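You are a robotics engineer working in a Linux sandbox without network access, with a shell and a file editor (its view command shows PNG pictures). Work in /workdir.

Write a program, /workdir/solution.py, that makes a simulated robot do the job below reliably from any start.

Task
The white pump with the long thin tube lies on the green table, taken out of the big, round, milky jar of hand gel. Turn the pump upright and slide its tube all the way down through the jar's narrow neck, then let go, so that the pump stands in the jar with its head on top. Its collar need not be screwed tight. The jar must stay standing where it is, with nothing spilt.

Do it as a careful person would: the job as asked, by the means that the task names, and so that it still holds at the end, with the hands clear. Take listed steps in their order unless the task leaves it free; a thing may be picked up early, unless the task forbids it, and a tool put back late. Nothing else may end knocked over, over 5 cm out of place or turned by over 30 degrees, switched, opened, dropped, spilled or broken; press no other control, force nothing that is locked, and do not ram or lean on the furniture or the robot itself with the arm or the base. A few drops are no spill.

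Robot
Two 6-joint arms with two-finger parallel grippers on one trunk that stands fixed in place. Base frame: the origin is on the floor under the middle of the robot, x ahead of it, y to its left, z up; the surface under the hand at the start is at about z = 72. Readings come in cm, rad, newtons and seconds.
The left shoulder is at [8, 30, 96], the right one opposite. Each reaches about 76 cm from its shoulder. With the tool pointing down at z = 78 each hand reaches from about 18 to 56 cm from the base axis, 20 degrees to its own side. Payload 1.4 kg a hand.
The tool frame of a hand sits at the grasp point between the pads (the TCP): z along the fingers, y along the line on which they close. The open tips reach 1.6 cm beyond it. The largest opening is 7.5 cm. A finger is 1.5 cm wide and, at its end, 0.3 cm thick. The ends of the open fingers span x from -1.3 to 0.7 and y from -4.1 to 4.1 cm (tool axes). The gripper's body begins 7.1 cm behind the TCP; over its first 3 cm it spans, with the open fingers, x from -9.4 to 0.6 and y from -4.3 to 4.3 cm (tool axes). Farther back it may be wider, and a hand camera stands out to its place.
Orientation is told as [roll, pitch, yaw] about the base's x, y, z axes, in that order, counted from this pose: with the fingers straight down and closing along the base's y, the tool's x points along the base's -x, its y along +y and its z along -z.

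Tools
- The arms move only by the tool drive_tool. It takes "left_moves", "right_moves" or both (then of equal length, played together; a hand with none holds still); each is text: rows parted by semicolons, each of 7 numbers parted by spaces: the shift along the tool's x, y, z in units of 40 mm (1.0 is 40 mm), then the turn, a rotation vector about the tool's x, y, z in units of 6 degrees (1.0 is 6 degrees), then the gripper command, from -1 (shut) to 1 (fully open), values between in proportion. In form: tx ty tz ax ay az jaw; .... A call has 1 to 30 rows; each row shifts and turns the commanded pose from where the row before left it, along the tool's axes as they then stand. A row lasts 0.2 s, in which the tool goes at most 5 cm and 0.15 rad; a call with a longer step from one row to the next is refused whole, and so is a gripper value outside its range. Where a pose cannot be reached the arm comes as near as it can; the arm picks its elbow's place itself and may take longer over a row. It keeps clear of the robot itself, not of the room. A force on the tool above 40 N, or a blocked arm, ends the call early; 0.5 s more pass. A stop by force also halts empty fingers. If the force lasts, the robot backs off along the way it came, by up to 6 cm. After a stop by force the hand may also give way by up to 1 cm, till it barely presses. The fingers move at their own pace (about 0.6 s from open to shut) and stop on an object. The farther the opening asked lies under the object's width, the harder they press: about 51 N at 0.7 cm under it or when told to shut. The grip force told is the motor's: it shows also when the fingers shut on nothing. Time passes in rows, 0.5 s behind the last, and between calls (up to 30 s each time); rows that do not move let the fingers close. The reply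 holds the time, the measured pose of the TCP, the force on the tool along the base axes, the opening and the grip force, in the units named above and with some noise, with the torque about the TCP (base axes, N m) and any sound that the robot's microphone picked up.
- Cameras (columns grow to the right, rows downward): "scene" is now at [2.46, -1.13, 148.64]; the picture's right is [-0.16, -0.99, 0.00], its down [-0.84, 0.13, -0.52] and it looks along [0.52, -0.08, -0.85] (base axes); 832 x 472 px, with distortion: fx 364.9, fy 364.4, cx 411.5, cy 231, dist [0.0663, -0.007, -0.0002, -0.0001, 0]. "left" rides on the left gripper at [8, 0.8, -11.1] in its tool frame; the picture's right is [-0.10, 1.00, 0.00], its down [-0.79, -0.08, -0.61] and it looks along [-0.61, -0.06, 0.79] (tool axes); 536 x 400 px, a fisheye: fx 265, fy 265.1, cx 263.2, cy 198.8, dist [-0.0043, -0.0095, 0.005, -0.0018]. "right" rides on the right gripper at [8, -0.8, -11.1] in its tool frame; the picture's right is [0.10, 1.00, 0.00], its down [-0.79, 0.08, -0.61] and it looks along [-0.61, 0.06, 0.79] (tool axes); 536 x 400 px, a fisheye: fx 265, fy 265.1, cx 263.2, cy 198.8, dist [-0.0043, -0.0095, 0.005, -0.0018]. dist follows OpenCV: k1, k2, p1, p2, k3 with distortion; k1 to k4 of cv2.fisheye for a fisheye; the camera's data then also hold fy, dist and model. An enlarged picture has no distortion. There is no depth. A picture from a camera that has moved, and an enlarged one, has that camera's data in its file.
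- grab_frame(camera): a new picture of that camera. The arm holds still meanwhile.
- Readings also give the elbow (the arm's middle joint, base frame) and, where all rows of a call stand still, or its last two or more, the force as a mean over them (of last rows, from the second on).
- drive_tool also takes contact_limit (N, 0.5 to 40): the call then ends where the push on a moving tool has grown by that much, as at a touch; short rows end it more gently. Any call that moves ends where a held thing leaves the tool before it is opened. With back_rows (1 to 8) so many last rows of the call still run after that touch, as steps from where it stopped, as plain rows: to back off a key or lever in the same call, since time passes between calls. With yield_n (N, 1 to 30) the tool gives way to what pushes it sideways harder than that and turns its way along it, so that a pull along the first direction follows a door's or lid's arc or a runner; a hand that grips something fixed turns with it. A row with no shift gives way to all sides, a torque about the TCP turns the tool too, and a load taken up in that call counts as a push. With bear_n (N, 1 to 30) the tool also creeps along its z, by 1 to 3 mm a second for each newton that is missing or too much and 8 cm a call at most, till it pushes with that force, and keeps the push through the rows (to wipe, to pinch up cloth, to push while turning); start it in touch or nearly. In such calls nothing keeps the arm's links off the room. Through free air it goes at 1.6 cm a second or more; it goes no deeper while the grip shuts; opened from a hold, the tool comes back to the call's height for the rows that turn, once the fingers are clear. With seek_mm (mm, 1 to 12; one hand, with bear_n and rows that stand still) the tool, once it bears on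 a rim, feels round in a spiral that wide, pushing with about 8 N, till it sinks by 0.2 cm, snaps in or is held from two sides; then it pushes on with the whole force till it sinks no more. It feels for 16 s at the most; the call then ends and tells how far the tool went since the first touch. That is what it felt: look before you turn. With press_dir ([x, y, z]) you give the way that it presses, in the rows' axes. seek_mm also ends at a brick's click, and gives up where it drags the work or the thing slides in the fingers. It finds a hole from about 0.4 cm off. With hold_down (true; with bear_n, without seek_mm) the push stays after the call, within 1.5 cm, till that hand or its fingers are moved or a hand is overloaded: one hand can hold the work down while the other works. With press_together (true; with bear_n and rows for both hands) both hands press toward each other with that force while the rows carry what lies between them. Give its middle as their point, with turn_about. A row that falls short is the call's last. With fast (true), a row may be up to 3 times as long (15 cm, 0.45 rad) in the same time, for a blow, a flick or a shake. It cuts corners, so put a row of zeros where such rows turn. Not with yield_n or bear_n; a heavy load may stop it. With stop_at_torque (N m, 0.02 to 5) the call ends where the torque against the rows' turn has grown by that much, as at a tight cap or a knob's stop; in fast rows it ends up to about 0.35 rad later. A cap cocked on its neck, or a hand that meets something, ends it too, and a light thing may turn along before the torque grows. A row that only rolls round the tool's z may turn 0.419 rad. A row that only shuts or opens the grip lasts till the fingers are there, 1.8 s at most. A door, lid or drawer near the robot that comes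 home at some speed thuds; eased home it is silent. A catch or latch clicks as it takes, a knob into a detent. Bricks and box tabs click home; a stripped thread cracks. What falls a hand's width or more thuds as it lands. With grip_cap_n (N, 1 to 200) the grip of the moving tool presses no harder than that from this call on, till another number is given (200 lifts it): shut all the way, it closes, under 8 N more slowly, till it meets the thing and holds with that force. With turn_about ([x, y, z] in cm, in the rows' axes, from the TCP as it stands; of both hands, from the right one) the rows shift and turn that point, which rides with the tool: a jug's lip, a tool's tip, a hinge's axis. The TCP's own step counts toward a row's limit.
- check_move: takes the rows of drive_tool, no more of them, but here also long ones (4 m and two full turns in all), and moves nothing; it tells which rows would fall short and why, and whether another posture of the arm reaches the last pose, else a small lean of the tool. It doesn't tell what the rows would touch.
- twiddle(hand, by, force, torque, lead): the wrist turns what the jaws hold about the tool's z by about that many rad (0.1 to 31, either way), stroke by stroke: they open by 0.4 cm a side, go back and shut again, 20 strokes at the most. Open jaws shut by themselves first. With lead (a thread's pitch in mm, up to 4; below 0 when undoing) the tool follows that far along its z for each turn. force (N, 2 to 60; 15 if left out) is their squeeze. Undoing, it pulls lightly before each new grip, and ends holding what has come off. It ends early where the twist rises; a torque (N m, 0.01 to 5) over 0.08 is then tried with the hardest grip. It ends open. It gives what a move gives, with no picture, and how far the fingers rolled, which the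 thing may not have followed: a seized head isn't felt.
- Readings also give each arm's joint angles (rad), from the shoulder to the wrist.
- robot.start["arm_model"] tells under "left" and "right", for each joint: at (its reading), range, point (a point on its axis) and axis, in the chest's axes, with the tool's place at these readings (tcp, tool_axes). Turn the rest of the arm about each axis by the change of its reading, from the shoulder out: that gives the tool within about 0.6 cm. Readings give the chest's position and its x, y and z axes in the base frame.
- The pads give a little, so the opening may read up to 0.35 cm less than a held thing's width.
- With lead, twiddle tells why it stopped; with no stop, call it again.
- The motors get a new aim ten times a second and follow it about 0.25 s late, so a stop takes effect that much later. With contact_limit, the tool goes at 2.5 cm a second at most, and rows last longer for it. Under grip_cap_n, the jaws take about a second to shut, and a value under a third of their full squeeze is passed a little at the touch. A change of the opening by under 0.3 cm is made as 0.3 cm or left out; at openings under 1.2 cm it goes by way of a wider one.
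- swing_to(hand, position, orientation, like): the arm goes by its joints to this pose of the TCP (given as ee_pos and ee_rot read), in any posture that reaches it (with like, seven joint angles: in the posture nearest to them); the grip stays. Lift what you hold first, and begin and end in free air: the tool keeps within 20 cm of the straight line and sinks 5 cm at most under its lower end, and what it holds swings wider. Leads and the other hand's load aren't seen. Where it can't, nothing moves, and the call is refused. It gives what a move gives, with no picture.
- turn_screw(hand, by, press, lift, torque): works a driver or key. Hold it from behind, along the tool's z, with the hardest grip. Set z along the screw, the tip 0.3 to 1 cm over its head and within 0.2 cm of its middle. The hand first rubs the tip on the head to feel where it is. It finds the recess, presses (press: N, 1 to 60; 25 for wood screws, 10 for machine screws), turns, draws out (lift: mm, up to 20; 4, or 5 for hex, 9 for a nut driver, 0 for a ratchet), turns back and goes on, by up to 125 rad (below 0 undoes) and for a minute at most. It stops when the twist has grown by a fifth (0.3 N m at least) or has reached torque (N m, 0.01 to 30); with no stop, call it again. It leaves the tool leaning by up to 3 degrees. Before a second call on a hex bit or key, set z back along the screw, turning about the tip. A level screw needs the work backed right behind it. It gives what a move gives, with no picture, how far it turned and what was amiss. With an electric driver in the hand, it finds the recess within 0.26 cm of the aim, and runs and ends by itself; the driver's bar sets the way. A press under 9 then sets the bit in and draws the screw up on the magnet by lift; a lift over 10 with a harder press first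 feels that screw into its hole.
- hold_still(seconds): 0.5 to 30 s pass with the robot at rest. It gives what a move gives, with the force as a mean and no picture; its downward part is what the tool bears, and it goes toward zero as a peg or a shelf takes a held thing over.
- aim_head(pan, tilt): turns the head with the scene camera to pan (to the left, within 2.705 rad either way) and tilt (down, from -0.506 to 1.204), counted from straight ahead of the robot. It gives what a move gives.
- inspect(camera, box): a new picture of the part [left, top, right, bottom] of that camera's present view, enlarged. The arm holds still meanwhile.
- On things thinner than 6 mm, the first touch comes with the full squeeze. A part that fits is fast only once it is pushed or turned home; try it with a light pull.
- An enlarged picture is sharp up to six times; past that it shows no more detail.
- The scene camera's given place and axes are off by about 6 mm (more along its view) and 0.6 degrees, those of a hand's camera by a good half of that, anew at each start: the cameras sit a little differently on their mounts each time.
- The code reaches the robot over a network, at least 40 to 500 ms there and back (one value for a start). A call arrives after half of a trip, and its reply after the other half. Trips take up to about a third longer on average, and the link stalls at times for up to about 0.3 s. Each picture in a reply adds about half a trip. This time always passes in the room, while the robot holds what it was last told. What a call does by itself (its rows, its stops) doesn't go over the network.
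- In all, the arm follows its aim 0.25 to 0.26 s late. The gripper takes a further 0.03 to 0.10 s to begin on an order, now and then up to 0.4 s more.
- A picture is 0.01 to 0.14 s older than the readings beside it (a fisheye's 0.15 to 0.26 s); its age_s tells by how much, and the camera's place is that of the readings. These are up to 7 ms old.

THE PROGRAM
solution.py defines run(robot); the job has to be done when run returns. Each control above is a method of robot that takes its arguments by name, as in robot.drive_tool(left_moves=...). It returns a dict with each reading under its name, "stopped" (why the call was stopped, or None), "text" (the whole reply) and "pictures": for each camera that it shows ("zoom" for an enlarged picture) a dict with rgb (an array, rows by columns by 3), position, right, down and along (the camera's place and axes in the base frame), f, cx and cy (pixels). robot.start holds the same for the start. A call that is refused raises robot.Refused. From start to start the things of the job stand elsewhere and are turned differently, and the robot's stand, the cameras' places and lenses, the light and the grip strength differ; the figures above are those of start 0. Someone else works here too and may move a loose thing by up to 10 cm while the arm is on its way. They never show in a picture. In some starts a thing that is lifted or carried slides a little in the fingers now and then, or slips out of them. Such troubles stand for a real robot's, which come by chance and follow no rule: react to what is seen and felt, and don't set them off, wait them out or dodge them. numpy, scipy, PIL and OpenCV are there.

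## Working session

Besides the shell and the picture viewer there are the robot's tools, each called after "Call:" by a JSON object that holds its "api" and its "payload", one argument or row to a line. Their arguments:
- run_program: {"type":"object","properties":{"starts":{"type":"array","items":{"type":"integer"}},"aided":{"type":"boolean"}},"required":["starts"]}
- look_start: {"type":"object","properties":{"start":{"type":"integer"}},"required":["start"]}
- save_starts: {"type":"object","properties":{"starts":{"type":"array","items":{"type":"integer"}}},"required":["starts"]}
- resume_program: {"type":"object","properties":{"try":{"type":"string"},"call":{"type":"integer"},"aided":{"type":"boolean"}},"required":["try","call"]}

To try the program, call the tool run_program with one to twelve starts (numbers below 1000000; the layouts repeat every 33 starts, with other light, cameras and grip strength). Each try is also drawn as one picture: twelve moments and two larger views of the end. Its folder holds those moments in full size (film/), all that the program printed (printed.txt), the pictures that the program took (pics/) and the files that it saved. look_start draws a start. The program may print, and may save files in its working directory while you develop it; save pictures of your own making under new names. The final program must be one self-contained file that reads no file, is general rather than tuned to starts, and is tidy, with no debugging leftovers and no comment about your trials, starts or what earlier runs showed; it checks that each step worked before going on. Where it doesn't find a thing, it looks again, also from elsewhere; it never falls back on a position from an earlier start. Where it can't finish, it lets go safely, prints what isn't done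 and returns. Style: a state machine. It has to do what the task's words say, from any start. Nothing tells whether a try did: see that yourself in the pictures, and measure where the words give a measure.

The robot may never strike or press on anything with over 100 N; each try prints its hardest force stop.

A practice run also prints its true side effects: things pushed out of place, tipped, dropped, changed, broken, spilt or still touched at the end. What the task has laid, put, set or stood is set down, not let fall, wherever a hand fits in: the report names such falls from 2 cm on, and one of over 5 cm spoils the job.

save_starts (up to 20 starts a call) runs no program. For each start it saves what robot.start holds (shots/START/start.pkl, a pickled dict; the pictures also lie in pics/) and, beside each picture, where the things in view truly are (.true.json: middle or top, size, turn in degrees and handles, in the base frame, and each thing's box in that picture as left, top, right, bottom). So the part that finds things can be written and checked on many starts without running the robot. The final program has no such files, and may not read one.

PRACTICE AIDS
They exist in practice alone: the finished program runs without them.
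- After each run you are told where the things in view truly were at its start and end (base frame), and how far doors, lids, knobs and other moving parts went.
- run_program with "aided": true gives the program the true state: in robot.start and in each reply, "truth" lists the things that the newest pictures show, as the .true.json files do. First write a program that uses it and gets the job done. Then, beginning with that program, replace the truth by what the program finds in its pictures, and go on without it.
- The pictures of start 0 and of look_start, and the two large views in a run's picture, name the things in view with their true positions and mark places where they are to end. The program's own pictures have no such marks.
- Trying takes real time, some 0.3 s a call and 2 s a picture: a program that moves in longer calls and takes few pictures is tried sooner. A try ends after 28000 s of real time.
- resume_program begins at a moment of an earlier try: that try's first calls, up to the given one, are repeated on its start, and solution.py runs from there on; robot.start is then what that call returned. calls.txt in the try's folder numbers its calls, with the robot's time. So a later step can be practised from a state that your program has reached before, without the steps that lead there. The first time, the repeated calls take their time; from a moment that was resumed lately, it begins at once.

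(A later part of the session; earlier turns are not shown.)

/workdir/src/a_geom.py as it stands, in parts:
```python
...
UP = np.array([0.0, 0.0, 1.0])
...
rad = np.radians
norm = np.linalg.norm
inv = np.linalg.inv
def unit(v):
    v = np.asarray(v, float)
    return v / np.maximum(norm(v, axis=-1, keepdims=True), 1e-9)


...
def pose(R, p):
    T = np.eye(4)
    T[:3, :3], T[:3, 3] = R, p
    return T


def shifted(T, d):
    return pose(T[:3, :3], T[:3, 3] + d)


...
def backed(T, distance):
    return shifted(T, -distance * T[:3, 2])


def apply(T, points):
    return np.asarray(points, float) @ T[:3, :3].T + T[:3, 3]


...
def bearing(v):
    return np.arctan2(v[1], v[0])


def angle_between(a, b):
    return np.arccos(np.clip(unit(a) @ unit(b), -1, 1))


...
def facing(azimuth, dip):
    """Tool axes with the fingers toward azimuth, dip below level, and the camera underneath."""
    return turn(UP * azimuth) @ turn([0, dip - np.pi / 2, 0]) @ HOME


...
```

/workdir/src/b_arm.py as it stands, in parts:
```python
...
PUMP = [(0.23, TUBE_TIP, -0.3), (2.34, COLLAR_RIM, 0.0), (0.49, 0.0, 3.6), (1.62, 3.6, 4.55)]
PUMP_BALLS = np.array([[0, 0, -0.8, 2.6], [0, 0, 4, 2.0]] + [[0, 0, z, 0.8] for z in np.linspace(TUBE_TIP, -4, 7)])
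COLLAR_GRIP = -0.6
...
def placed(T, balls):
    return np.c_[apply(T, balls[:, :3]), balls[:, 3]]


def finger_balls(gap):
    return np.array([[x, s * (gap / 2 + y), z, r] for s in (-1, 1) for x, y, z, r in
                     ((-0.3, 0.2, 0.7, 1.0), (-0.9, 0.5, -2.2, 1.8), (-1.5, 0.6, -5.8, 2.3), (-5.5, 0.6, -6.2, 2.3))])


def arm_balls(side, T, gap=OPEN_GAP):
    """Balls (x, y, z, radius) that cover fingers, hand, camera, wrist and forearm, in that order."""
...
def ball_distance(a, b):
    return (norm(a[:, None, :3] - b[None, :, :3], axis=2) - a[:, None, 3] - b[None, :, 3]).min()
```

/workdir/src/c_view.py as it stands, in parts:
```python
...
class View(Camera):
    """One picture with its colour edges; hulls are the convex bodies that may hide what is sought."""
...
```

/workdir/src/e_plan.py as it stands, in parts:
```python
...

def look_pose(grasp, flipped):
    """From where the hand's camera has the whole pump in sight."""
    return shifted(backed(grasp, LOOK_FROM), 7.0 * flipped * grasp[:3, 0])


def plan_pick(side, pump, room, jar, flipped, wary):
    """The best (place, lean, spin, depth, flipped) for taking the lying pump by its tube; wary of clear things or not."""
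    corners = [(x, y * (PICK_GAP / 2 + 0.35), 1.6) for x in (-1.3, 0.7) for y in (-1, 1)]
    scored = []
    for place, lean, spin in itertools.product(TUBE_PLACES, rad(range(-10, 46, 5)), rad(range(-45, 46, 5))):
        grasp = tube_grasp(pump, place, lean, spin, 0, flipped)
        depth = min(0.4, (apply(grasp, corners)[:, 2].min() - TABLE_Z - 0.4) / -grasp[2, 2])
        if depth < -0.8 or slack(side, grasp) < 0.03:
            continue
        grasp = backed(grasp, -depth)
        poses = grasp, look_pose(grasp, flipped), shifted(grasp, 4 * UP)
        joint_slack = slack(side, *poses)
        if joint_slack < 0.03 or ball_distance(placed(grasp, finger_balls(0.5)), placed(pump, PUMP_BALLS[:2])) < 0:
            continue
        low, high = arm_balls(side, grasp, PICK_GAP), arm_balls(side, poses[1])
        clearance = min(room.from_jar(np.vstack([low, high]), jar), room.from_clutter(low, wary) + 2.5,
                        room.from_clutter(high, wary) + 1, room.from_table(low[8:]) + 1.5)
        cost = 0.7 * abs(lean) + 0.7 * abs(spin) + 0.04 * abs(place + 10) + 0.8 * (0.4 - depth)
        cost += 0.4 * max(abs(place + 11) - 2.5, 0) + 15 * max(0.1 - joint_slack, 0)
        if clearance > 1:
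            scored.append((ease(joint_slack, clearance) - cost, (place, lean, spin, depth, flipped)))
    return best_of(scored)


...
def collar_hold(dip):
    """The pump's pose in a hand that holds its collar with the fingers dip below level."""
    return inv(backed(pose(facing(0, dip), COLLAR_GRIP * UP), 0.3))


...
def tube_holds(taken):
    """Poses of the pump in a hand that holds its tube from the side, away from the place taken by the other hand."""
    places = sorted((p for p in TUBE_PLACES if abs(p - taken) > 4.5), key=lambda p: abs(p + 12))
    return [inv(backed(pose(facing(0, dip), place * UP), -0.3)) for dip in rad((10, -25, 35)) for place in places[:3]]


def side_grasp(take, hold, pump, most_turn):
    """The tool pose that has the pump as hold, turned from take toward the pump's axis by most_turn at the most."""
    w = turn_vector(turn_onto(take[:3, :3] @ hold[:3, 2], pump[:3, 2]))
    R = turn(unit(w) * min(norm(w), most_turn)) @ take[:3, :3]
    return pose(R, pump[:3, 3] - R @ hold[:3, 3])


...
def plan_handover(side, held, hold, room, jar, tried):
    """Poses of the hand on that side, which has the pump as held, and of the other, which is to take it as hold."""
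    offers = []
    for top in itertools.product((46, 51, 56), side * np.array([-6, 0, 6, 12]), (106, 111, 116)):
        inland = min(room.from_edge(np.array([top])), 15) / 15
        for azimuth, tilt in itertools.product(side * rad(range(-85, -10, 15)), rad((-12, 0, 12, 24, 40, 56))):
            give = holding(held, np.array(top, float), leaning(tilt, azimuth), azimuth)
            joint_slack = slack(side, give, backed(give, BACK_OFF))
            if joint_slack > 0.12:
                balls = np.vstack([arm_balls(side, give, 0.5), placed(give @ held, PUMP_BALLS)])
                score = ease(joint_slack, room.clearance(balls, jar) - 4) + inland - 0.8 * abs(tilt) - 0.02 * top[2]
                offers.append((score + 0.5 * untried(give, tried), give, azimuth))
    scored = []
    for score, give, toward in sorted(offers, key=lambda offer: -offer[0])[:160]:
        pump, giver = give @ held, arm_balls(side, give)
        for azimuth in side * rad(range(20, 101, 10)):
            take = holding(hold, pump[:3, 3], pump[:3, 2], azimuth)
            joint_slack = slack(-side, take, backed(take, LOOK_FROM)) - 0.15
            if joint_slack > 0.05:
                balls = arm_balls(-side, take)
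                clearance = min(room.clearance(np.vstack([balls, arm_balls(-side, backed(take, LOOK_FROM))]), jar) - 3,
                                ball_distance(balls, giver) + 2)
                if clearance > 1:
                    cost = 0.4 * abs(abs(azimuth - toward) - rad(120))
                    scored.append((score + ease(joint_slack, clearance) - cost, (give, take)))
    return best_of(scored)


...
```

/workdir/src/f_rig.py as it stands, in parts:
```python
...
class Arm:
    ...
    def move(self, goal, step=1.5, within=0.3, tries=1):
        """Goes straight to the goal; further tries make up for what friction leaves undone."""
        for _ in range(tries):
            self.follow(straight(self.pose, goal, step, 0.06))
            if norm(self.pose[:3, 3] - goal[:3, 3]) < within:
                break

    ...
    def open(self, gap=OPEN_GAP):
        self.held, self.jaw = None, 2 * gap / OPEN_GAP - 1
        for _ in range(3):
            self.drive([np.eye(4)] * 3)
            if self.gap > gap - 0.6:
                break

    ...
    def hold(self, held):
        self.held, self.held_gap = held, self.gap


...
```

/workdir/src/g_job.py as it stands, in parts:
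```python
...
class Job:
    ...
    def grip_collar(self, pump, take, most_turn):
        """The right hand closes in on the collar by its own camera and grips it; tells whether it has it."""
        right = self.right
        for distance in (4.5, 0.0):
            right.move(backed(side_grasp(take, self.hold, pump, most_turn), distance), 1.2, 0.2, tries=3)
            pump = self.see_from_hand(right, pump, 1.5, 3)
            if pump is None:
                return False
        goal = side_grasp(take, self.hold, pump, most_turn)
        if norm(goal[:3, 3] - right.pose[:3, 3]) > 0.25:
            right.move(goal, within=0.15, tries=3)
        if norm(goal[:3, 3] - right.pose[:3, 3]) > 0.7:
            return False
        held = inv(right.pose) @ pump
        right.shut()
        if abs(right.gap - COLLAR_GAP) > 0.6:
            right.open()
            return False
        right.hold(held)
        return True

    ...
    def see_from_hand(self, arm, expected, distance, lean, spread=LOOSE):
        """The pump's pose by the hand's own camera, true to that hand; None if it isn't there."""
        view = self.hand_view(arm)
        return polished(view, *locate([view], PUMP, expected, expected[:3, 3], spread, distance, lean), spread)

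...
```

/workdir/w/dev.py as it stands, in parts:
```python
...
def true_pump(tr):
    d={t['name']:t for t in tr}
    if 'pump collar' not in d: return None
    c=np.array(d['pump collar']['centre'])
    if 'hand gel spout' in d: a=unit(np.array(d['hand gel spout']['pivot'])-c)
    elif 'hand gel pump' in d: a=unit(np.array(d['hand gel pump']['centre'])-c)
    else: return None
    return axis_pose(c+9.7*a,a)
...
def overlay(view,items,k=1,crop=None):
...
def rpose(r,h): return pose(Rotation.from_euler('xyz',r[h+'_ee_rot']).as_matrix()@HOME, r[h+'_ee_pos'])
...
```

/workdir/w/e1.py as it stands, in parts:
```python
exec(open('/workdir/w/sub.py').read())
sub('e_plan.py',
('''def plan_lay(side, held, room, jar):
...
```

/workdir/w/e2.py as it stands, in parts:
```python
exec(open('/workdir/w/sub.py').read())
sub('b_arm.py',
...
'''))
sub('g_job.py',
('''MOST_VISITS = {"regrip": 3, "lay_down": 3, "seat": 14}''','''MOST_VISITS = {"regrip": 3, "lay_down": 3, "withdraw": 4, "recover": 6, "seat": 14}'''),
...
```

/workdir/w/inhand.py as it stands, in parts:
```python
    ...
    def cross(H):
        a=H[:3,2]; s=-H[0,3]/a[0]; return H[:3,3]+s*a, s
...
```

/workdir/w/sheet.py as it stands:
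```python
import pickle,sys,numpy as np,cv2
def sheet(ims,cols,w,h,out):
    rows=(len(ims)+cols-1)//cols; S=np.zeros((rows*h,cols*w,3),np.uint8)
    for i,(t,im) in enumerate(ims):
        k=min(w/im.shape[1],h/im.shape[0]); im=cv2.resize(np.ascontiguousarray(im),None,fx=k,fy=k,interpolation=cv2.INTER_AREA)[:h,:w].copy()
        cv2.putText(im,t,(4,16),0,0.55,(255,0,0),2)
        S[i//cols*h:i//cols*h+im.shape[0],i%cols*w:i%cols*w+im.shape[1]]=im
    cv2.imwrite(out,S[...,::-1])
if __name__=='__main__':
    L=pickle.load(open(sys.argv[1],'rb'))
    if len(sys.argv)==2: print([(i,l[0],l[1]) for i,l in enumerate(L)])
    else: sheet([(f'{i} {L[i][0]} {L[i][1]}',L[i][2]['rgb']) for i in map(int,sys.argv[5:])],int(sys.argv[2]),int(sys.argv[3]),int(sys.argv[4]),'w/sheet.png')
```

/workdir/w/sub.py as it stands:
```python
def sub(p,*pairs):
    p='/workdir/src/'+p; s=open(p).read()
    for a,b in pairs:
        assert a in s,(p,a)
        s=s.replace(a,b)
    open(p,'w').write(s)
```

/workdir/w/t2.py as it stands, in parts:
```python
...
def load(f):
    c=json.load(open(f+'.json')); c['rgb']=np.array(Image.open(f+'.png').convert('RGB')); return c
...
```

View /workdir/w/out.png

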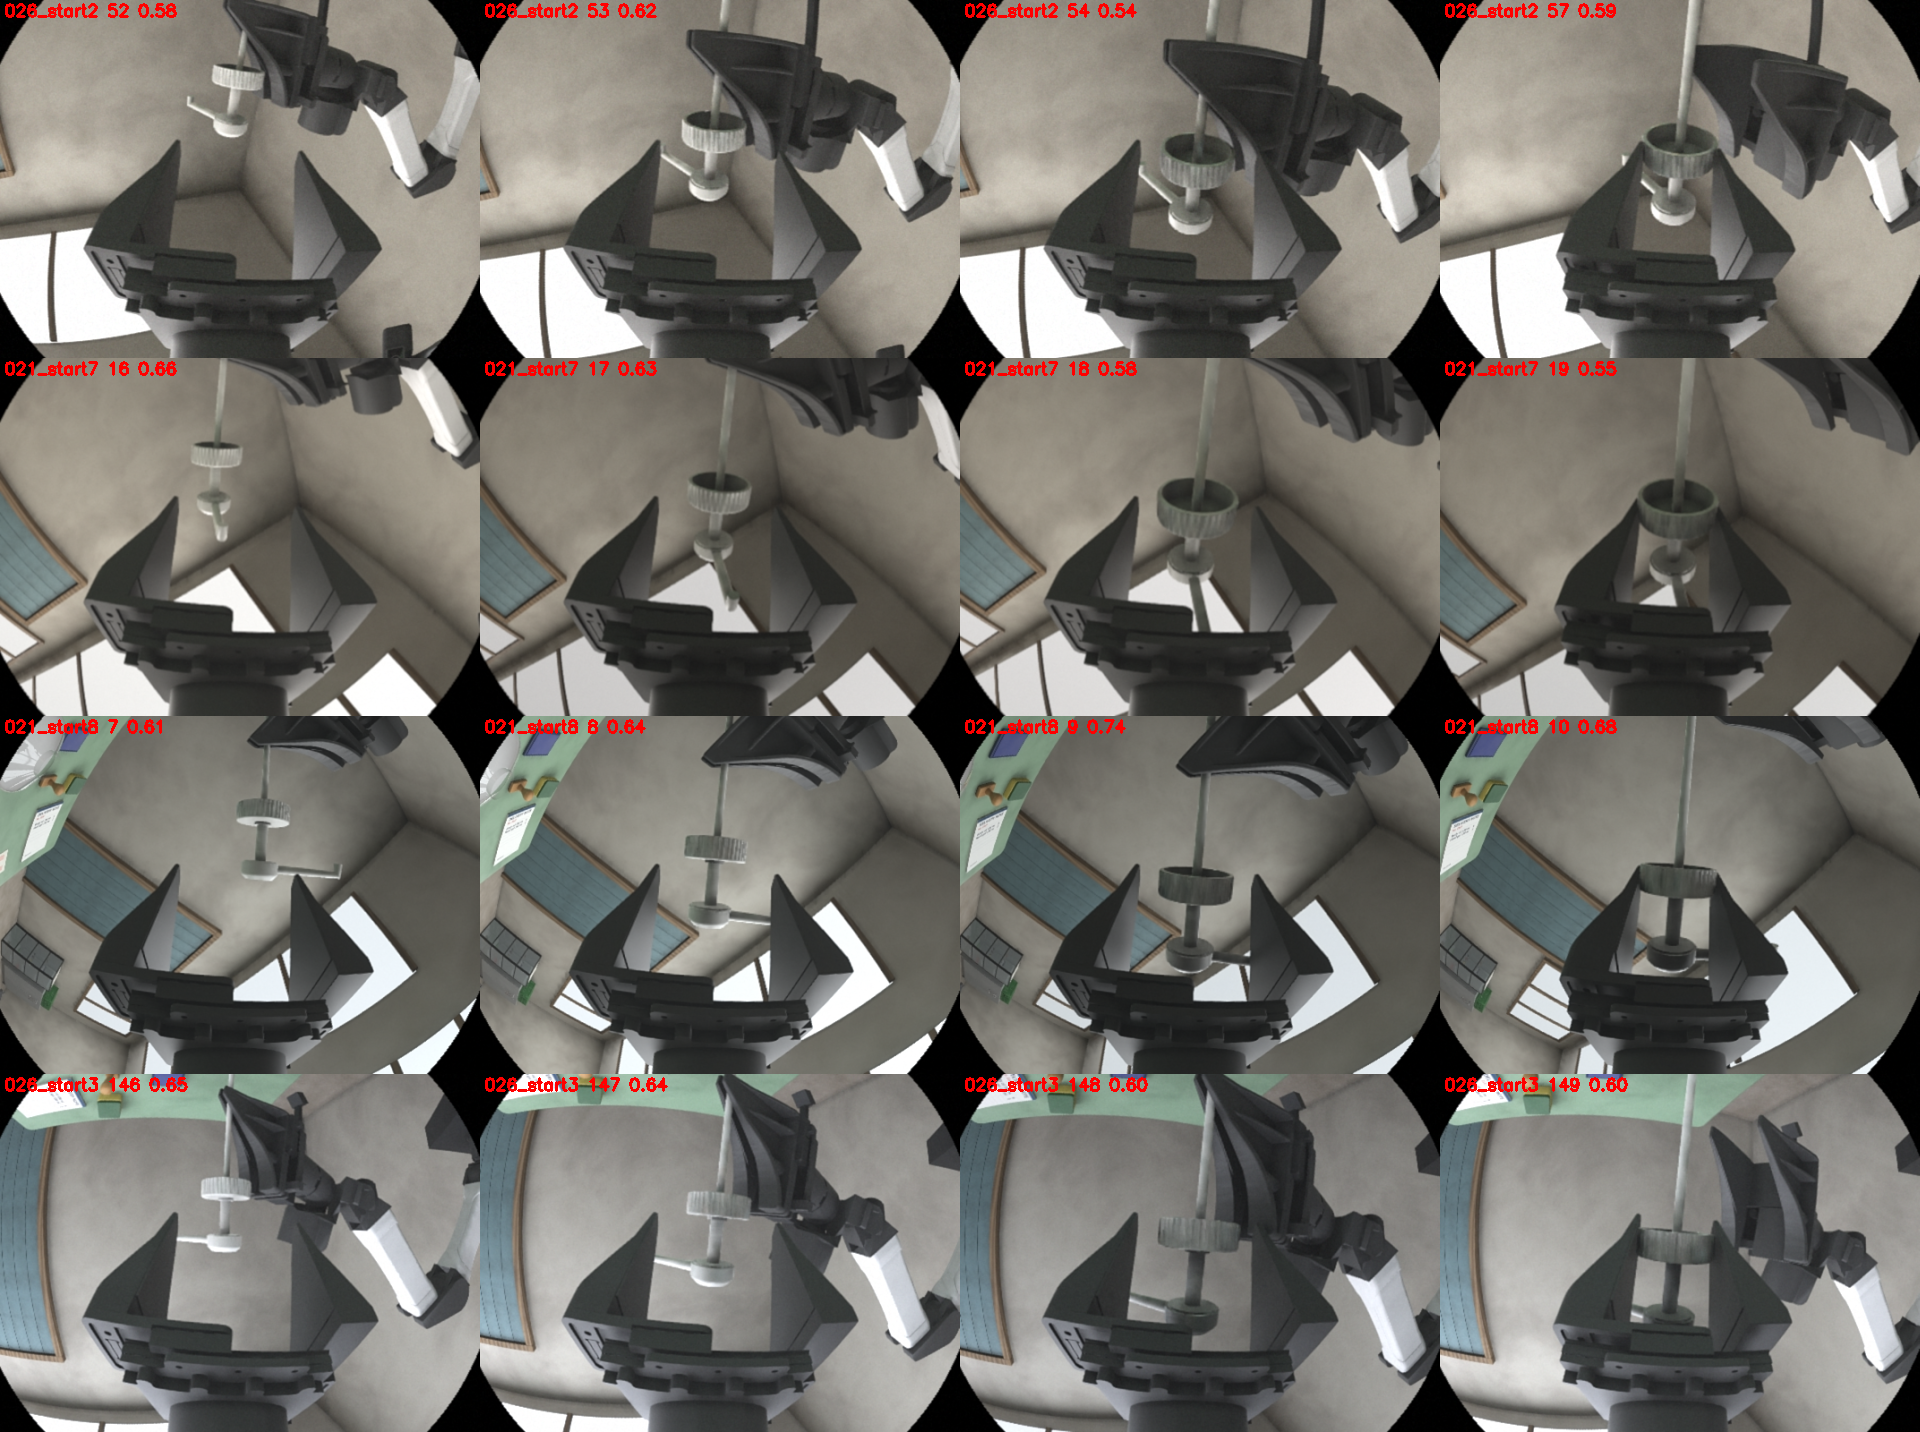

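```bash
cd /workdir && ls shots | tr '\n' ' '; python3 - <<'E'
exec(open('/workdir/w/dev.py').read())
tr=json.load(open(glob.glob('shots/0/pics/*scene*.true.json')[0]))
tr=tr if isinstance(tr,list) else tr['things']
for t in tr:
    if 'pump' in t['name'] or 'spout' in t['name']: print(t)
for s in range(33):
    f=glob.glob(f'shots/{s}/pics/*scene*.true.json')
    if not f: continue
    tr=json.load(open(f[0])); d={t['name']:t for t in tr}
    if 'hand gel spout' not in d or 'pump collar' not in d: print(s,'none'); continue
    T=true_pump(tr); sp=d['hand gel spout']; c=np.array(sp['centre']); loc=apply(inv(T),c)
    ax=T[:3,2]; side=unit(np.cross(UP,ax)); up=np.cross(ax,side); v=c-T[:3,3]; 
    print(s,'axis z %.2f'%ax[2],'along %.2f r %.2f'%(loc[2],norm(loc[:2])),'roll from up %.0f'%np.degrees(np.arctan2(v@side,v@up)),sp.get('size'))
E
```

```text
0 1 10 11 12 13 14 15 16 17 18 19 2 20 21 22 23 24 25 26 27 28 29 3 30 31 32 33 34 35 36 37 38 39 4 5 6 7 8 9 {'name': 'pump collar', 'centre': [63.6, 8.1, 75.9], 'size': [4.7, 4.7, 19.4], 'yaw': 77.0, 'tilt': 100, 'foot_top_z': [71.6, 80.2], 'box': [314, 161, 363, 208]}
{'name': 'hand gel pump jar', 'centre': [50.3, -5.2, 81.8], 'size': [12.8, 12.8, 19.7], 'yaw': 22.0, 'tilt': 0, 'foot_top_z': [72.0, 91.7], 'box': [369, 171, 428, 253]}
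{'name': 'hand gel spout', 'centre': [72.7, 18.6, 72.8], 'handles': [[72.8, 18.5, 72.8]], 'moves': 'turns', 'axis': [0.86, 0.49, -0.17], 'pivot': [75.2, 14.7, 73.6], 'now': -0.0, 'shut_open': [-180.0, 180.0], 'box': [293, 156, 321, 181]}Traceback (most recent call last):
  File "<stdin>", line 9, in <module>
TypeError: string indices must be integers, not 'str'
```

```bash
cd /workdir && cat > w/t20.py <<'E'
exec(open('/workdir/w/dev.py').read())
def things(f):
    tr=json.load(open(f)); return tr if isinstance(tr,list) else tr['things']
for s in range(33):
    d={}
    for f in glob.glob(f'shots/{s}/pics/*.true.json'): d.update({t['name']:t for t in things(f)})
    if 'hand gel spout' not in d or 'pump collar' not in d: print(s,'none',[k for k in d if 'pump' in k or 'spout' in k]); continue
    T=true_pump(list(d.values())); sp=d['hand gel spout']; c=np.array(sp['centre']); loc=apply(inv(T),c)
    ax=T[:3,2]; side=unit(np.cross(UP,ax)); up=np.cross(ax,side); v=c-T[:3,3]; 
    print(s,'axis z %.2f az %.0f'%(ax[2],np.degrees(bearing(ax))),'along %.2f r %.2f'%(loc[2],norm(loc[:2])),'roll from up %.0f'%np.degrees(np.arctan2(v@side,v@up)),sp.get('now'))
E
python3 w/t20.py; cat runs/021_start7/printed.txt | head -30
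```

```text
0 axis z -0.17 az 30 along 3.74 r 4.70 roll from up 100 -0.0
1 axis z -0.17 az 31 along 3.71 r 4.62 roll from up 100 -0.0
2 axis z -0.17 az 30 along 3.70 r 4.62 roll from up 100 -0.0
3 axis z -0.17 az 31 along 3.79 r 4.62 roll from up 100 -0.0
4 axis z -0.17 az 31 along 3.76 r 4.70 roll from up 100 -0.0
5 none ['pump collar', 'hand gel pump jar']
6 axis z -0.17 az 31 along 3.83 r 4.70 roll from up 100 -0.0
7 axis z -0.17 az 31 along 3.83 r 4.70 roll from up 100 -0.0
8 none ['pump collar', 'hand gel pump jar']
9 axis z -0.17 az 31 along 3.79 r 4.62 roll from up 100 -0.0
10 axis z -0.17 az 29 along 3.74 r 4.65 roll from up 100 -0.0
11 axis z -0.17 az 31 along 3.76 r 4.70 roll from up 100 -0.0
12 axis z -0.17 az 28 along 3.79 r 4.68 roll from up 100 -0.0
13 axis z -0.17 az 28 along 3.71 r 4.73 roll from up 100 -0.0
14 axis z -0.17 az 29 along 3.75 r 4.65 roll from up 100 -0.0
15 axis z -0.17 az 26 along 3.86 r 4.68 roll from up 100 -0.0
16 axis z -0.17 az 75 along 3.69 r 4.68 roll from up 100 -0.0
17 axis z -0.17 az 30 along 3.75 r 4.70 roll from up 100 -0.0
18 axis z -0.17 az 76 along 3.81 r 4.68 roll from up 100 -0.0
19 axis z -0.17 az 30 along 3.75 r 4.70 roll from up 100 -0.0
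20 axis z -0.17 az 29 along 3.86 r 4.73 roll from up 100 -0.0
21 axis z -0.17 az 30 along 3.75 r 4.70 roll from up 100 -0.0
22 axis z -0.17 az 27 along 3.80 r 4.63 roll from up 100 -0.0
23 axis z -0.17 az 29 along 3.75 r 4.65 roll from up 100 -0.0
24 axis z -0.17 az 30 along 3.68 r 4.70 roll from up 100 -0.0
25 axis z -0.17 az 31 along 3.84 r 4.70 roll from up 100 -0.0
26 axis z -0.17 az 31 along 3.83 r 4.70 roll from up 100 -0.0
27 axis z -0.17 az 30 along 3.74 r 4.70 roll from up 100 -0.0
28 axis z -0.17 az 73 along 3.79 r 4.60 roll from up 100 -0.0
29 none ['pump collar', 'hand gel pump jar']
30 axis z -0.17 az 26 along 3.86 r 4.68 roll from up 100 -0.0
31 axis z -0.17 az 31 along 3.91 r 4.65 roll from up 100 -0.0
32 axis z -0.17 az 29 along 3.81 r 4.65 roll from up 100 -0.0
FAULT slipR
Trouble in the step 'hover': the pump slipped out of the right hand
Done: the pump stands in the jar.
survey pick offer take hover recover survey pick offer take offer take hover aim lower seat release check
```

```bash
cd /workdir && cat > w/t21.py <<'E'
exec(open('/workdir/w/dev.py').read())
import os
rows=[]
for f in sorted(sum([glob.glob(f'runs/{r}_*/log.pkl') for r in sys.argv[1:]],[])):
    L=pickle.load(open(f,'rb')); out={}
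    for i,e in enumerate(L):
        if e['state']=='take' and e['who'] in('see_swung','see_from_hand','polished'):
            key=e['reading']['time_s']
            if key not in out or e['m']>out[key][1]['m']: out[key]=(i,e)
    E=list(out.values())
    for (i,a),(j,b) in zip(E,E[1:]):
        ra,rb=a['reading'],b['reading']
        ha=inv(rpose(ra,'right'))@a['T']; hb=inv(rpose(rb,'right'))@b['T']
        if not(3.5<ha[2,3]<6 and hb[2,3]<2.5 and rb['right_finger_gap']>7): continue
        Lp,R=rpose(ra,'left'),rpose(rb,'right'); push=norm(rpose(rb,'left')[:3,3]-Lp[:3,3])
        # where the left hand is relative to the pump
        pump=a['T']; g=apply(inv(pump),Lp[:3,3]); 
        Lp=shifted(Lp,-pump[:3,:3]@(g*[1,1,0]))
        R=shifted(R,a['T'][:3,3]-apply(R,[-0.6,0,0.3]))
        ax=pump[:3,2]; fl=lambda v:unit(v-ax*(v@ax))
        D=np.degrees(angle_between(fl(Lp[:3,2]),fl(R[:3,2])))
        lean=np.degrees(np.arcsin(-Lp[:3,2]@ax)); dip=np.degrees(np.arcsin(-R[:3,2]@ax))
        d=ball_distance(arm_balls(1,Lp,0.5)[:16],arm_balls(-1,R)[:16])
        rows.append((d,'%s d %.1f place %.1f lean %.0f dip %.0f delta %.0f push %.2f z %.2f'%(f[5:-8].ljust(12),d,g[2],lean,dip,D,push,hb[2,3])))
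for r in sorted(rows): print(r[1])
E
python3 w/t21.py 019 020 021 023 024 025 026
```

```text
026_start2   d -0.2 place -6.1 lean -2 dip 5 delta 125 push 1.05 z 1.71
026_start16  d 0.9 place -6.0 lean -13 dip 14 delta 120 push 0.12 z 0.44
026_start3   d 1.1 place -12.3 lean 13 dip 30 delta 131 push 0.03 z 0.23
026_start3   d 1.5 place -12.1 lean 13 dip 30 delta 141 push 0.02 z 0.46
023_start9   d 1.9 place -8.8 lean -7 dip 10 delta 125 push 0.00 z 0.42
026_start2   d 1.9 place -6.6 lean -18 dip 10 delta 125 push 0.01 z 0.31
024_start2   d 2.0 place -6.9 lean -19 dip 5 delta 120 push 0.01 z 0.39
025_start2   d 2.0 place -6.8 lean -19 dip 5 delta 120 push 0.05 z 0.33
019_start2   d 2.1 place -7.1 lean -19 dip 5 delta 121 push 0.01 z 0.54
021_start0   d 2.5 place -9.5 lean -9 dip 30 delta 121 push 0.01 z 0.31
019_start19  d 3.1 place -10.6 lean -7 dip 30 delta 120 push 0.01 z 0.12
019_start0   d 3.2 place -10.3 lean -9 dip 30 delta 120 push 0.02 z 0.09
023_start12  d 3.3 place -10.3 lean -11 dip 30 delta 115 push 0.03 z -0.22
024_start3   d 3.3 place -12.2 lean 1 dip 30 delta 130 push 0.02 z -0.06
020_start42  d 3.4 place -7.9 lean -23 dip 10 delta 125 push 0.02 z 0.19
026_start9   d 3.5 place -8.0 lean -25 dip 10 delta 114 push 0.01 z 0.25
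026_start3   d 3.5 place -12.2 lean 0 dip 30 delta 130 push 0.02 z 0.14
021_start2   d 3.6 place -6.5 lean -35 dip 5 delta 115 push 0.01 z 0.29
023_start0   d 3.6 place -10.0 lean -14 dip 30 delta 121 push 0.02 z 0.16
026_start24  d 3.7 place -13.2 lean 7 dip 15 delta 150 push 0.02 z 0.37
019_start7   d 3.9 place -9.1 lean -22 dip 5 delta 114 push 0.05 z -0.09
026_start12  d 4.1 place -9.8 lean -19 dip 30 delta 119 push 0.03 z -0.12
020_start58  d 4.1 place -10.2 lean -15 dip 10 delta 126 push 0.01 z 0.23
024_start3   d 4.2 place -12.5 lean -0 dip 30 delta 140 push 0.63 z 0.84
023_start3   d 4.3 place -12.1 lean -5 dip 30 delta 130 push 0.01 z 0.26
019_start3   d 4.4 place -12.2 lean -4 dip 30 delta 130 push 0.02 z 0.20
023_start6   d 4.4 place -11.7 lean -10 dip 30 delta 109 push 0.01 z 0.06
020_start46  d 4.8 place -9.7 lean -24 dip 30 delta 120 push 0.03 z -0.14
023_start11  d 5.0 place -9.7 lean -23 dip 5 delta 131 push 0.01 z 0.47
020_start59  d 5.1 place -12.1 lean -11 dip 30 delta 120 push 0.03 z -0.19
026_start16  d 5.1 place -12.8 lean -7 dip 15 delta 120 push 0.01 z 0.43
023_start1   d 5.3 place -10.8 lean -18 dip 0 delta 129 push 0.02 z 0.18
023_start16  d 5.3 place -13.0 lean -7 dip 15 delta 120 push 0.01 z 0.13
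021_start7   d 5.3 place -9.3 lean -31 dip 5 delta 113 push 0.02 z 0.20
026_start24  d 5.3 place -12.5 lean -11 dip 15 delta 120 push 0.01 z 0.30
019_start4   d 5.3 place -12.0 lean -14 dip 5 delta 115 push 0.01 z 0.27
023_start1   d 5.4 place -10.8 lean -19 dip -0 delta 130 push 0.02 z 0.28
023_start10  d 5.4 place -9.4 lean -29 dip 5 delta 126 push 0.02 z 0.19
020_start56  d 5.4 place -11.7 lean -17 dip 30 delta 108 push 0.01 z 0.04
025_start29  d 5.4 place -10.7 lean -22 dip 30 delta 122 push 0.02 z 0.52
020_start56  d 5.5 place -11.7 lean -18 dip 30 delta 108 push 0.02 z -0.03
020_start50  d 5.5 place -10.6 lean -24 dip 10 delta 117 push 0.02 z 0.15
023_start15  d 5.6 place -12.5 lean -13 dip -0 delta 110 push 0.01 z 0.68
026_start1   d 5.6 place -17.0 lean 7 dip -0 delta 115 push 0.03 z 0.33
020_start60  d 6.2 place -13.3 lean -11 dip 5 delta 124 push 0.02 z 0.35
020_start45  d 6.4 place -10.5 lean -31 dip 15 delta 117 push 0.01 z 0.37
021_start7   d 6.5 place -10.3 lean -33 dip 4 delta 107 push 0.52 z 1.52
020_start44  d 6.5 place -9.4 lean -40 dip 10 delta 111 push 0.01 z 0.32
020_start57  d 6.7 place -9.8 lean -38 dip 10 delta 114 push 0.02 z 0.29
024_start29  d 6.8 place -13.0 lean -17 dip 30 delta 120 push 0.04 z 0.19
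026_start5   d 7.2 place -11.8 lean -28 dip 30 delta 119 push 0.01 z 0.09
021_start8   d 7.7 place -10.2 lean -57 dip 30 delta 105 push 0.72 z 1.09
019_start8   d 7.8 place -11.3 lean -36 dip 30 delta 118 push 0.04 z -0.01
020_start47  d 8.0 place -15.3 lean -13 dip 0 delta 112 push 0.01 z 0.25
020_start65  d 8.1 place -11.7 lean -36 dip -0 delta 108 push 0.01 z 0.27
025_start5   d 8.6 place -13.8 lean -26 dip 30 delta 118 push 0.01 z 0.12
023_start14  d 9.1 place -15.0 lean -21 dip -0 delta 111 push 0.01 z 0.17
024_start5   d 9.4 place -14.4 lean -27 dip 30 delta 118 push 0.01 z -0.13
019_start5   d 9.6 place -14.4 lean -28 dip 30 delta 118 push 0.02 z -0.16
021_start5   d 10.1 place -13.7 lean -37 dip 30 delta 121 push 0.02 z 0.30
```

```bash
cd /workdir && grep -n -A14 'STATE hand_back' runs/026_start11/dbg.txt | cut -c1-190 | head -60; cat > w/hb.py <<'E'
exec(open('/workdir/w/dev.py').read())
ims=[]
for run in sys.argv[1:]:
    L=pickle.load(open(f'runs/{run}/log.pkl','rb')); out={}
    for i,e in enumerate(L):
        if e['state']=='hand_back' and e['who'] in('see_swung','see_from_hand','polished'):
            key=e['reading']['time_s']
            if key not in out or e['m']>out[key][1]['m']: out[key]=(i,e)
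    for key,(i,e) in list(out.items())[:4]:
        v=View(e['views'][0],e['views'][0]['hulls'])
        ims.append((f"{run} {i} {e['m']:.2f}",overlay(v,[(PUMP,e['T'],(255,0,0))])))
sheet(ims,4,480,358,'/workdir/w/out.png')
E
python3 w/hb.py 026_start11 026_start20
```

```text
18:STATE hand_back t 59.4 call 38 gaps 7.51 0.41
19-  10 c43 see_swung P m=0.69 d=[-2.61 -1.54 -0.56] 9.5deg err [-1.82  0.11  2.11] 4.6 0.9s
20-  11 c46 see_from_hand P m=0.63 d=[-0.34 -0.11 -0.34] 0.5deg err [-2.16  0.    1.77] 5.0 0.1s
21:STATE hand_back t 82.2 call 52 gaps 4.5 0.41
22-  12 c59 see_swung P m=0.64 d=[-2.04 -2.89 -0.17] 9.8deg err [-1.48 -0.49  2.2 ] 3.9 0.8s
23-  13 c61 see_from_hand P m=0.65 d=[-0.    0.4  -0.08] 0.6deg err [-1.47 -0.06  2.16] 4.5 0.2s
24:STATE hand_back t 108.6 call 67 gaps 4.54 0.38
25-  14 c74 see_swung P m=0.30 d=[-2.8   5.89  1.78] 4.1deg err [-0.45 12.72 -0.73] 29.1 0.7s
26-  15 c74 see_swung P m=0.30 d=[ 1.97 -2.   -5.8 ] 9.4deg err [  4.98   6.66 -12.5 ] 59.4 0.6s
27-  16 c74 see_swung P m=0.59 d=[-3.49 -3.74  1.3 ] 10.6deg err [-2.23  0.03  2.05] 5.1 0.5s
28:STATE hand_back t 121.9 call 74 gaps 7.51 0.38
29-  17 c81 see_swung P m=0.73 d=[-1.96 -2.13 -0.29] 4.2deg err [-2.12 -0.17  1.87] 6.0 0.7s
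30-  18 c84 see_from_hand P m=0.64 d=[ 0.05  0.32 -0.12] 0.1deg err [-2.07  0.15  1.75] 6.1 0.2s
31:STATE hand_back t 147.9 call 90 gaps 4.54 0.38
32-  19 c97 see_swung P m=0.65 d=[-2.45 -1.85 -0.11] 4.3deg err [-1.93 -0.04  1.85] 6.3 0.9s
33-  20 c100 see_from_hand P m=0.55 d=[0.04 0.01 0.36] 0.2deg err [-1.88  0.01  2.24] 6.1 0.1s
34:STATE hand_back t 173.4 call 106 gaps 4.5 0.38
35-  21 c113 see_swung P m=0.63 d=[-2.58 -1.59 -0.47] 4.9deg err [-2.07  0.2   1.55] 6.4 0.7s
36-  22 c115 see_from_hand P m=0.54 d=[ 0.06 -0.16  0.23] 0.2deg err [-2.01  0.04  1.77] 6.5 0.2s
37-  23 c115 polished P m=0.54 d=[ 0.04 -0.03  0.08] 0.1deg err [-1.97  0.    1.85] 6.6 0.3s
38-  24 c115 polished P m=0.54 d=[ 0.01 -0.01  0.03] 0.1deg err [-1.96 -0.01  1.88] 6.7 0.3s
```

View /workdir/w/out.png

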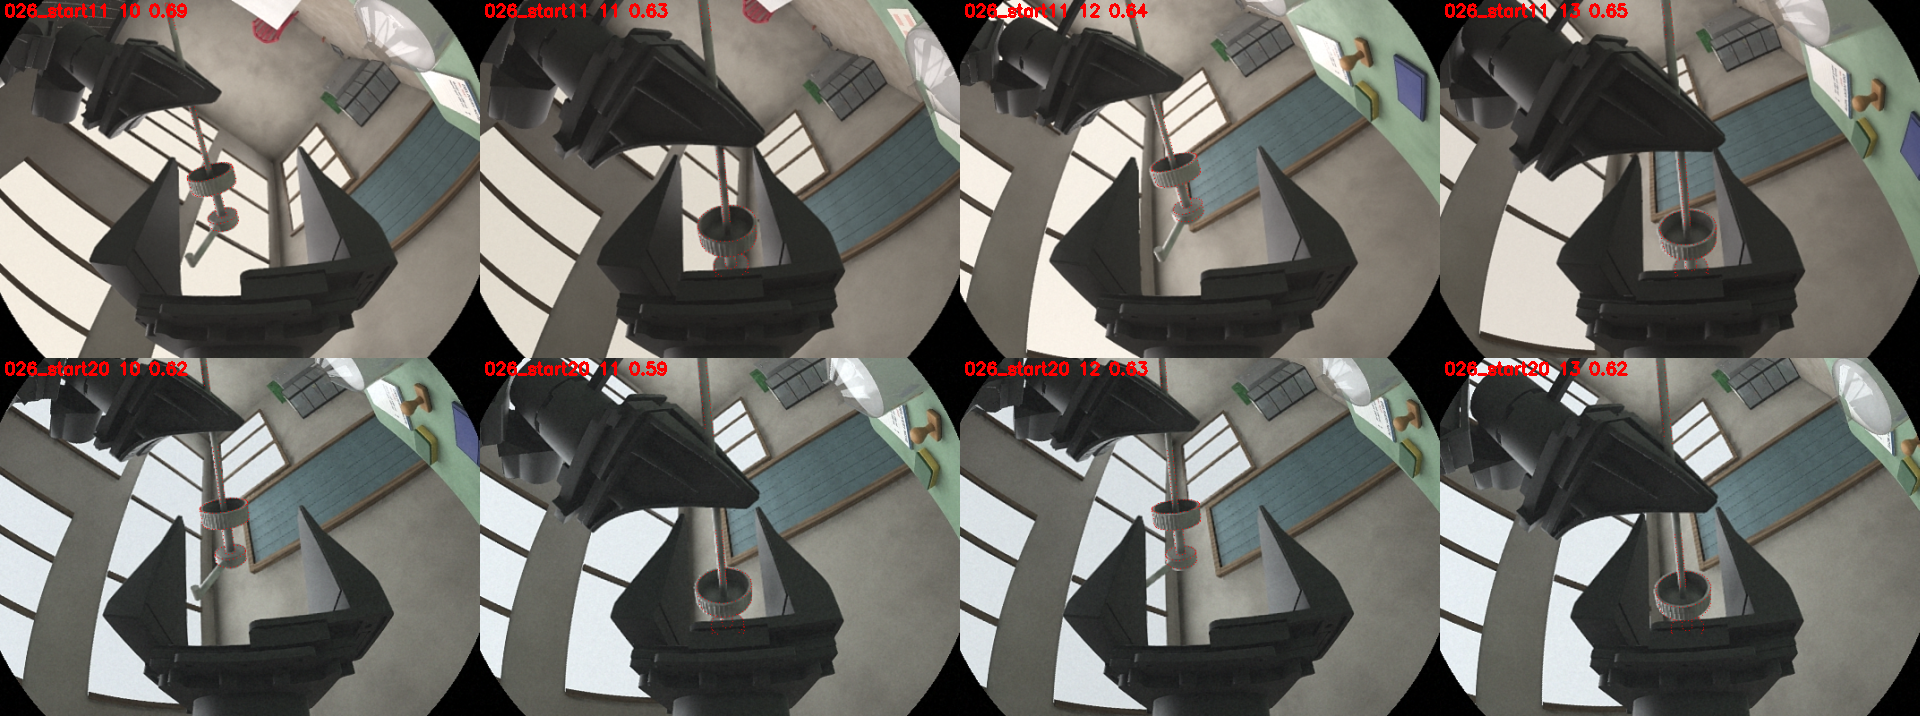

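```bash
cd /workdir && cp -r src w/src_before_027 && python3 - <<'E'
exec(open('w/sub.py').read())
sub('e_plan.py',
('''def look_pose(grasp, flipped):''','''def clears_collar(held):
    """Whether fingers that shut on the tube stay off the collar and the head."""
    return ball_distance(finger_balls(0.5), placed(held, PUMP_BALLS[:2])) > 0


def look_pose(grasp, flipped):'''),
('''        if joint_slack < 0.03 or ball_distance(placed(grasp, finger_balls(0.5)), placed(pump, PUMP_BALLS[:2])) < 0:''',
'''        if joint_slack < 0.03 or not clears_collar(inv(grasp) @ pump):'''),
('''    """The pump's pose in a hand that holds its collar with the fingers dip below level."""
    return inv(backed(pose(facing(0, dip), COLLAR_GRIP * UP), 0.3))''',
'''    """The pump's pose in a hand that holds its collar with the fingers dip below level and their tips above its rim."""
    return inv(backed(pose(facing(0, dip), (COLLAR_GRIP + 0.85 * max(dip, 0)) * UP), 0.3))'''),
('''    return [inv(backed(pose(facing(0, dip), place * UP), -0.3)) for dip in rad((10, -25, 35)) for place in places[:3]]''',
'''    holds = [inv(backed(pose(facing(0, dip), place * UP), -0.3)) for dip in rad((10, -25, 35)) for place in places[:3]]
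    return filter(clears_collar, holds)'''),
('''    """Poses of the hand on that side, which has the pump as held, and of the other, which is to take it as hold."""
    offers = []''','''    """Poses of the hand on that side, which has the pump as held, and of the other, which is to take it as hold.

    The angle between the hands changes from try to try, as the spout may be in the way.
    """
    offers, apart = [], rad((120, 180)[len(tried) % 2])'''),
('''                                ball_distance(balls, giver) + 2)
                if clearance > 1:
                    cost = 0.4 * abs(abs(azimuth - toward) - rad(120))''','''                                ball_distance(balls, giver) + 0.5)
                if clearance > 1:
                    cost = 0.4 * abs(abs(azimuth - toward) - apart)'''))
sub('g_job.py',
('''        for distance in (4.5, 0.0):
            right.move(backed(side_grasp(take, self.hold, pump, most_turn), distance), 1.2, 0.2, tries=3)
            pump = self.see_from_hand(right, pump, 1.5, 3)
            if pump is None:
                return False
        goal = side_grasp(take, self.hold, pump, most_turn)
        if norm(goal[:3, 3] - right.pose[:3, 3]) > 0.25:
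            right.move(goal, within=0.15, tries=3)
        if norm(goal[:3, 3] - right.pose[:3, 3]) > 0.7:
            return False
''','''        for distance in (4.5, 0.0, 0.0):
            right.move(backed(side_grasp(take, self.hold, pump, most_turn), distance), 1.2, 0.2, tries=3)
            pump = self.see_from_hand(right, pump, 1.5, 3)
            if pump is None:
                return False
            miss = norm((inv(right.pose) @ pump - self.hold)[[0, 2], 3])
            if miss < 0.25:
                break
        if miss > 0.45 + 0.15 * self.visits["take"]:
            return False
'''))
E
cat w/t17.py; cat w/t15.py; cat w/sub.py; cat mkf.sh
```

```text
exec(open('/workdir/w/t12.py').read().split("if __name__=='__main__':")[0])
def desc(p,hold): return None if p is None else '%s %s d %.1f/%.1f'%((p[0]@hold)[:3,3],(p[0]@hold)[:3,2],ball_distance(arm_balls(LEFT,p[0]),arm_balls(RIGHT,p[1])),min(room.clearance(np.vstack([arm_balls(RIGHT,p[1]),arm_balls(RIGHT,backed(p[1],10))]),Je),room.clearance(arm_balls(LEFT,p[0]),Je)))
for run in sys.argv[1:]:
    s,v,Je,P,known=offline(run); room=Room(v,known); print(run,Je[:2,3])
    holds=[('collar%d'%d,collar_hold(rad(d))) for d in (-40,15,60)]+[('tube %s'%(g,),inv(tube_grasp(P,g[0],rad(g[1]),rad(g[2]),0.2,g[3]))@P) for g in ((-11,0,0,False),(-11,25,0,False),(-8.5,40,30,False),(-16.5,20,-30,False),(-11,20,0,True))]
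    for n,h in holds:
        t=time.time()
        for k,hold in enumerate(tube_holds(gripped_at(h))):
            p=plan_handover(RIGHT,h,hold,room,Je,[]); p=p and p[::-1]
            if p: break
        print('  ',n,k,'%.1f %.1f'%(gripped_at(h),gripped_at(hold)),desc(p,hold),'%.1fs'%(time.time()-t))
    for dip in (5,):
        print('  forward dip',dip,[ (lambda p:'-' if p is None else '%.1f'%ball_distance(arm_balls(LEFT,p[0]),arm_balls(RIGHT,p[1])))(plan_handover(LEFT,inv(tube_grasp(P,pl,rad(le),0,0.2,False))@P,collar_hold(rad(dip)),room,Je,[])) for pl in (-5.5,-8.5,-13.5) for le in (-40,-10,20,45,70)])
exec(open('/workdir/w/t12.py').read().split("if __name__=='__main__':")[0])
from multiprocessing import Pool
old={}; exec(''.join(open(f).read() for f in sorted(glob.glob('/workdir/w/src_before_026/[a-y]_*.py'))),old)
def one(run):
    s,v,Je,P,known=offline(run); out=[]
    for ns in (old,globals()):
        room=ns['Room'](v,known)
        g=ns['plan_pick'](LEFT,P,room,Je,False); pi=ns['plan_insertion']([collar_hold(d) for d in rad(range(-15,31,5))],room,Je,v.eye)
        if ns is old: g0=g
        elif g0: low=arm_balls(LEFT,tube_grasp(P,*g0),PICK_GAP); extra=np.array([room.from_clutter(low[k],True) for k in ([0,4],[1,5],[2,3,6,7],slice(8,14),slice(14,16),slice(16,99))])
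        hk=ns['plan_hook'](pi[0],room,Je,pi[1],np.zeros(3))
        out.append(('%5.1f %3.0f %3.0f %4.1f'%(g[0],np.degrees(g[1]),np.degrees(g[2]),g[3]) if g else 'NONE')+' dip %3.0f az %3.0f hook %4.0f'%(np.degrees(-np.arcsin(pi[0][2,2])),np.degrees(pi[1]),np.degrees(hk-pi[1])))
    return s,out+[extra]
runs={}
for p in sorted(glob.glob('runs/0*/log.pkl')):
    r=p.split('/')[1]
    if int(r[:3])>=15: runs[int(r.split('start')[1])%33]=r
if __name__=='__main__':
    with Pool(2) as p:
        for s,o in p.imap(one,[runs[k] for k in sorted(runs)]): print(s,o[0],'|','same' if o[0][18:]==o[1][18:] else o[1][18:],o[2],flush=True)
def sub(p,*pairs):
    p='/workdir/src/'+p; s=open(p).read()
    for a,b in pairs:
        assert a in s,(p,a)
        s=s.replace(a,b)
    open(p,'w').write(s)
#!/bin/bash
cd /workdir; ./mk.sh; python3 - "$1" <<'P'
import sys,json,glob
plan={}
for a in sys.argv[1].split():
    s,f=a.split(':'); c=[t for t in json.load(open(f'shots/{int(s)%33}/pics/000_scene.true.json'))['things'] if t['name']=='hand gel pump jar'][0]['centre']
    plan[(c[0],c[1])]=f
open('solution.py','a').write('\n'+open('w/faults.py').read().replace('PLAN_HERE',repr(plan))); print(plan)
P
```

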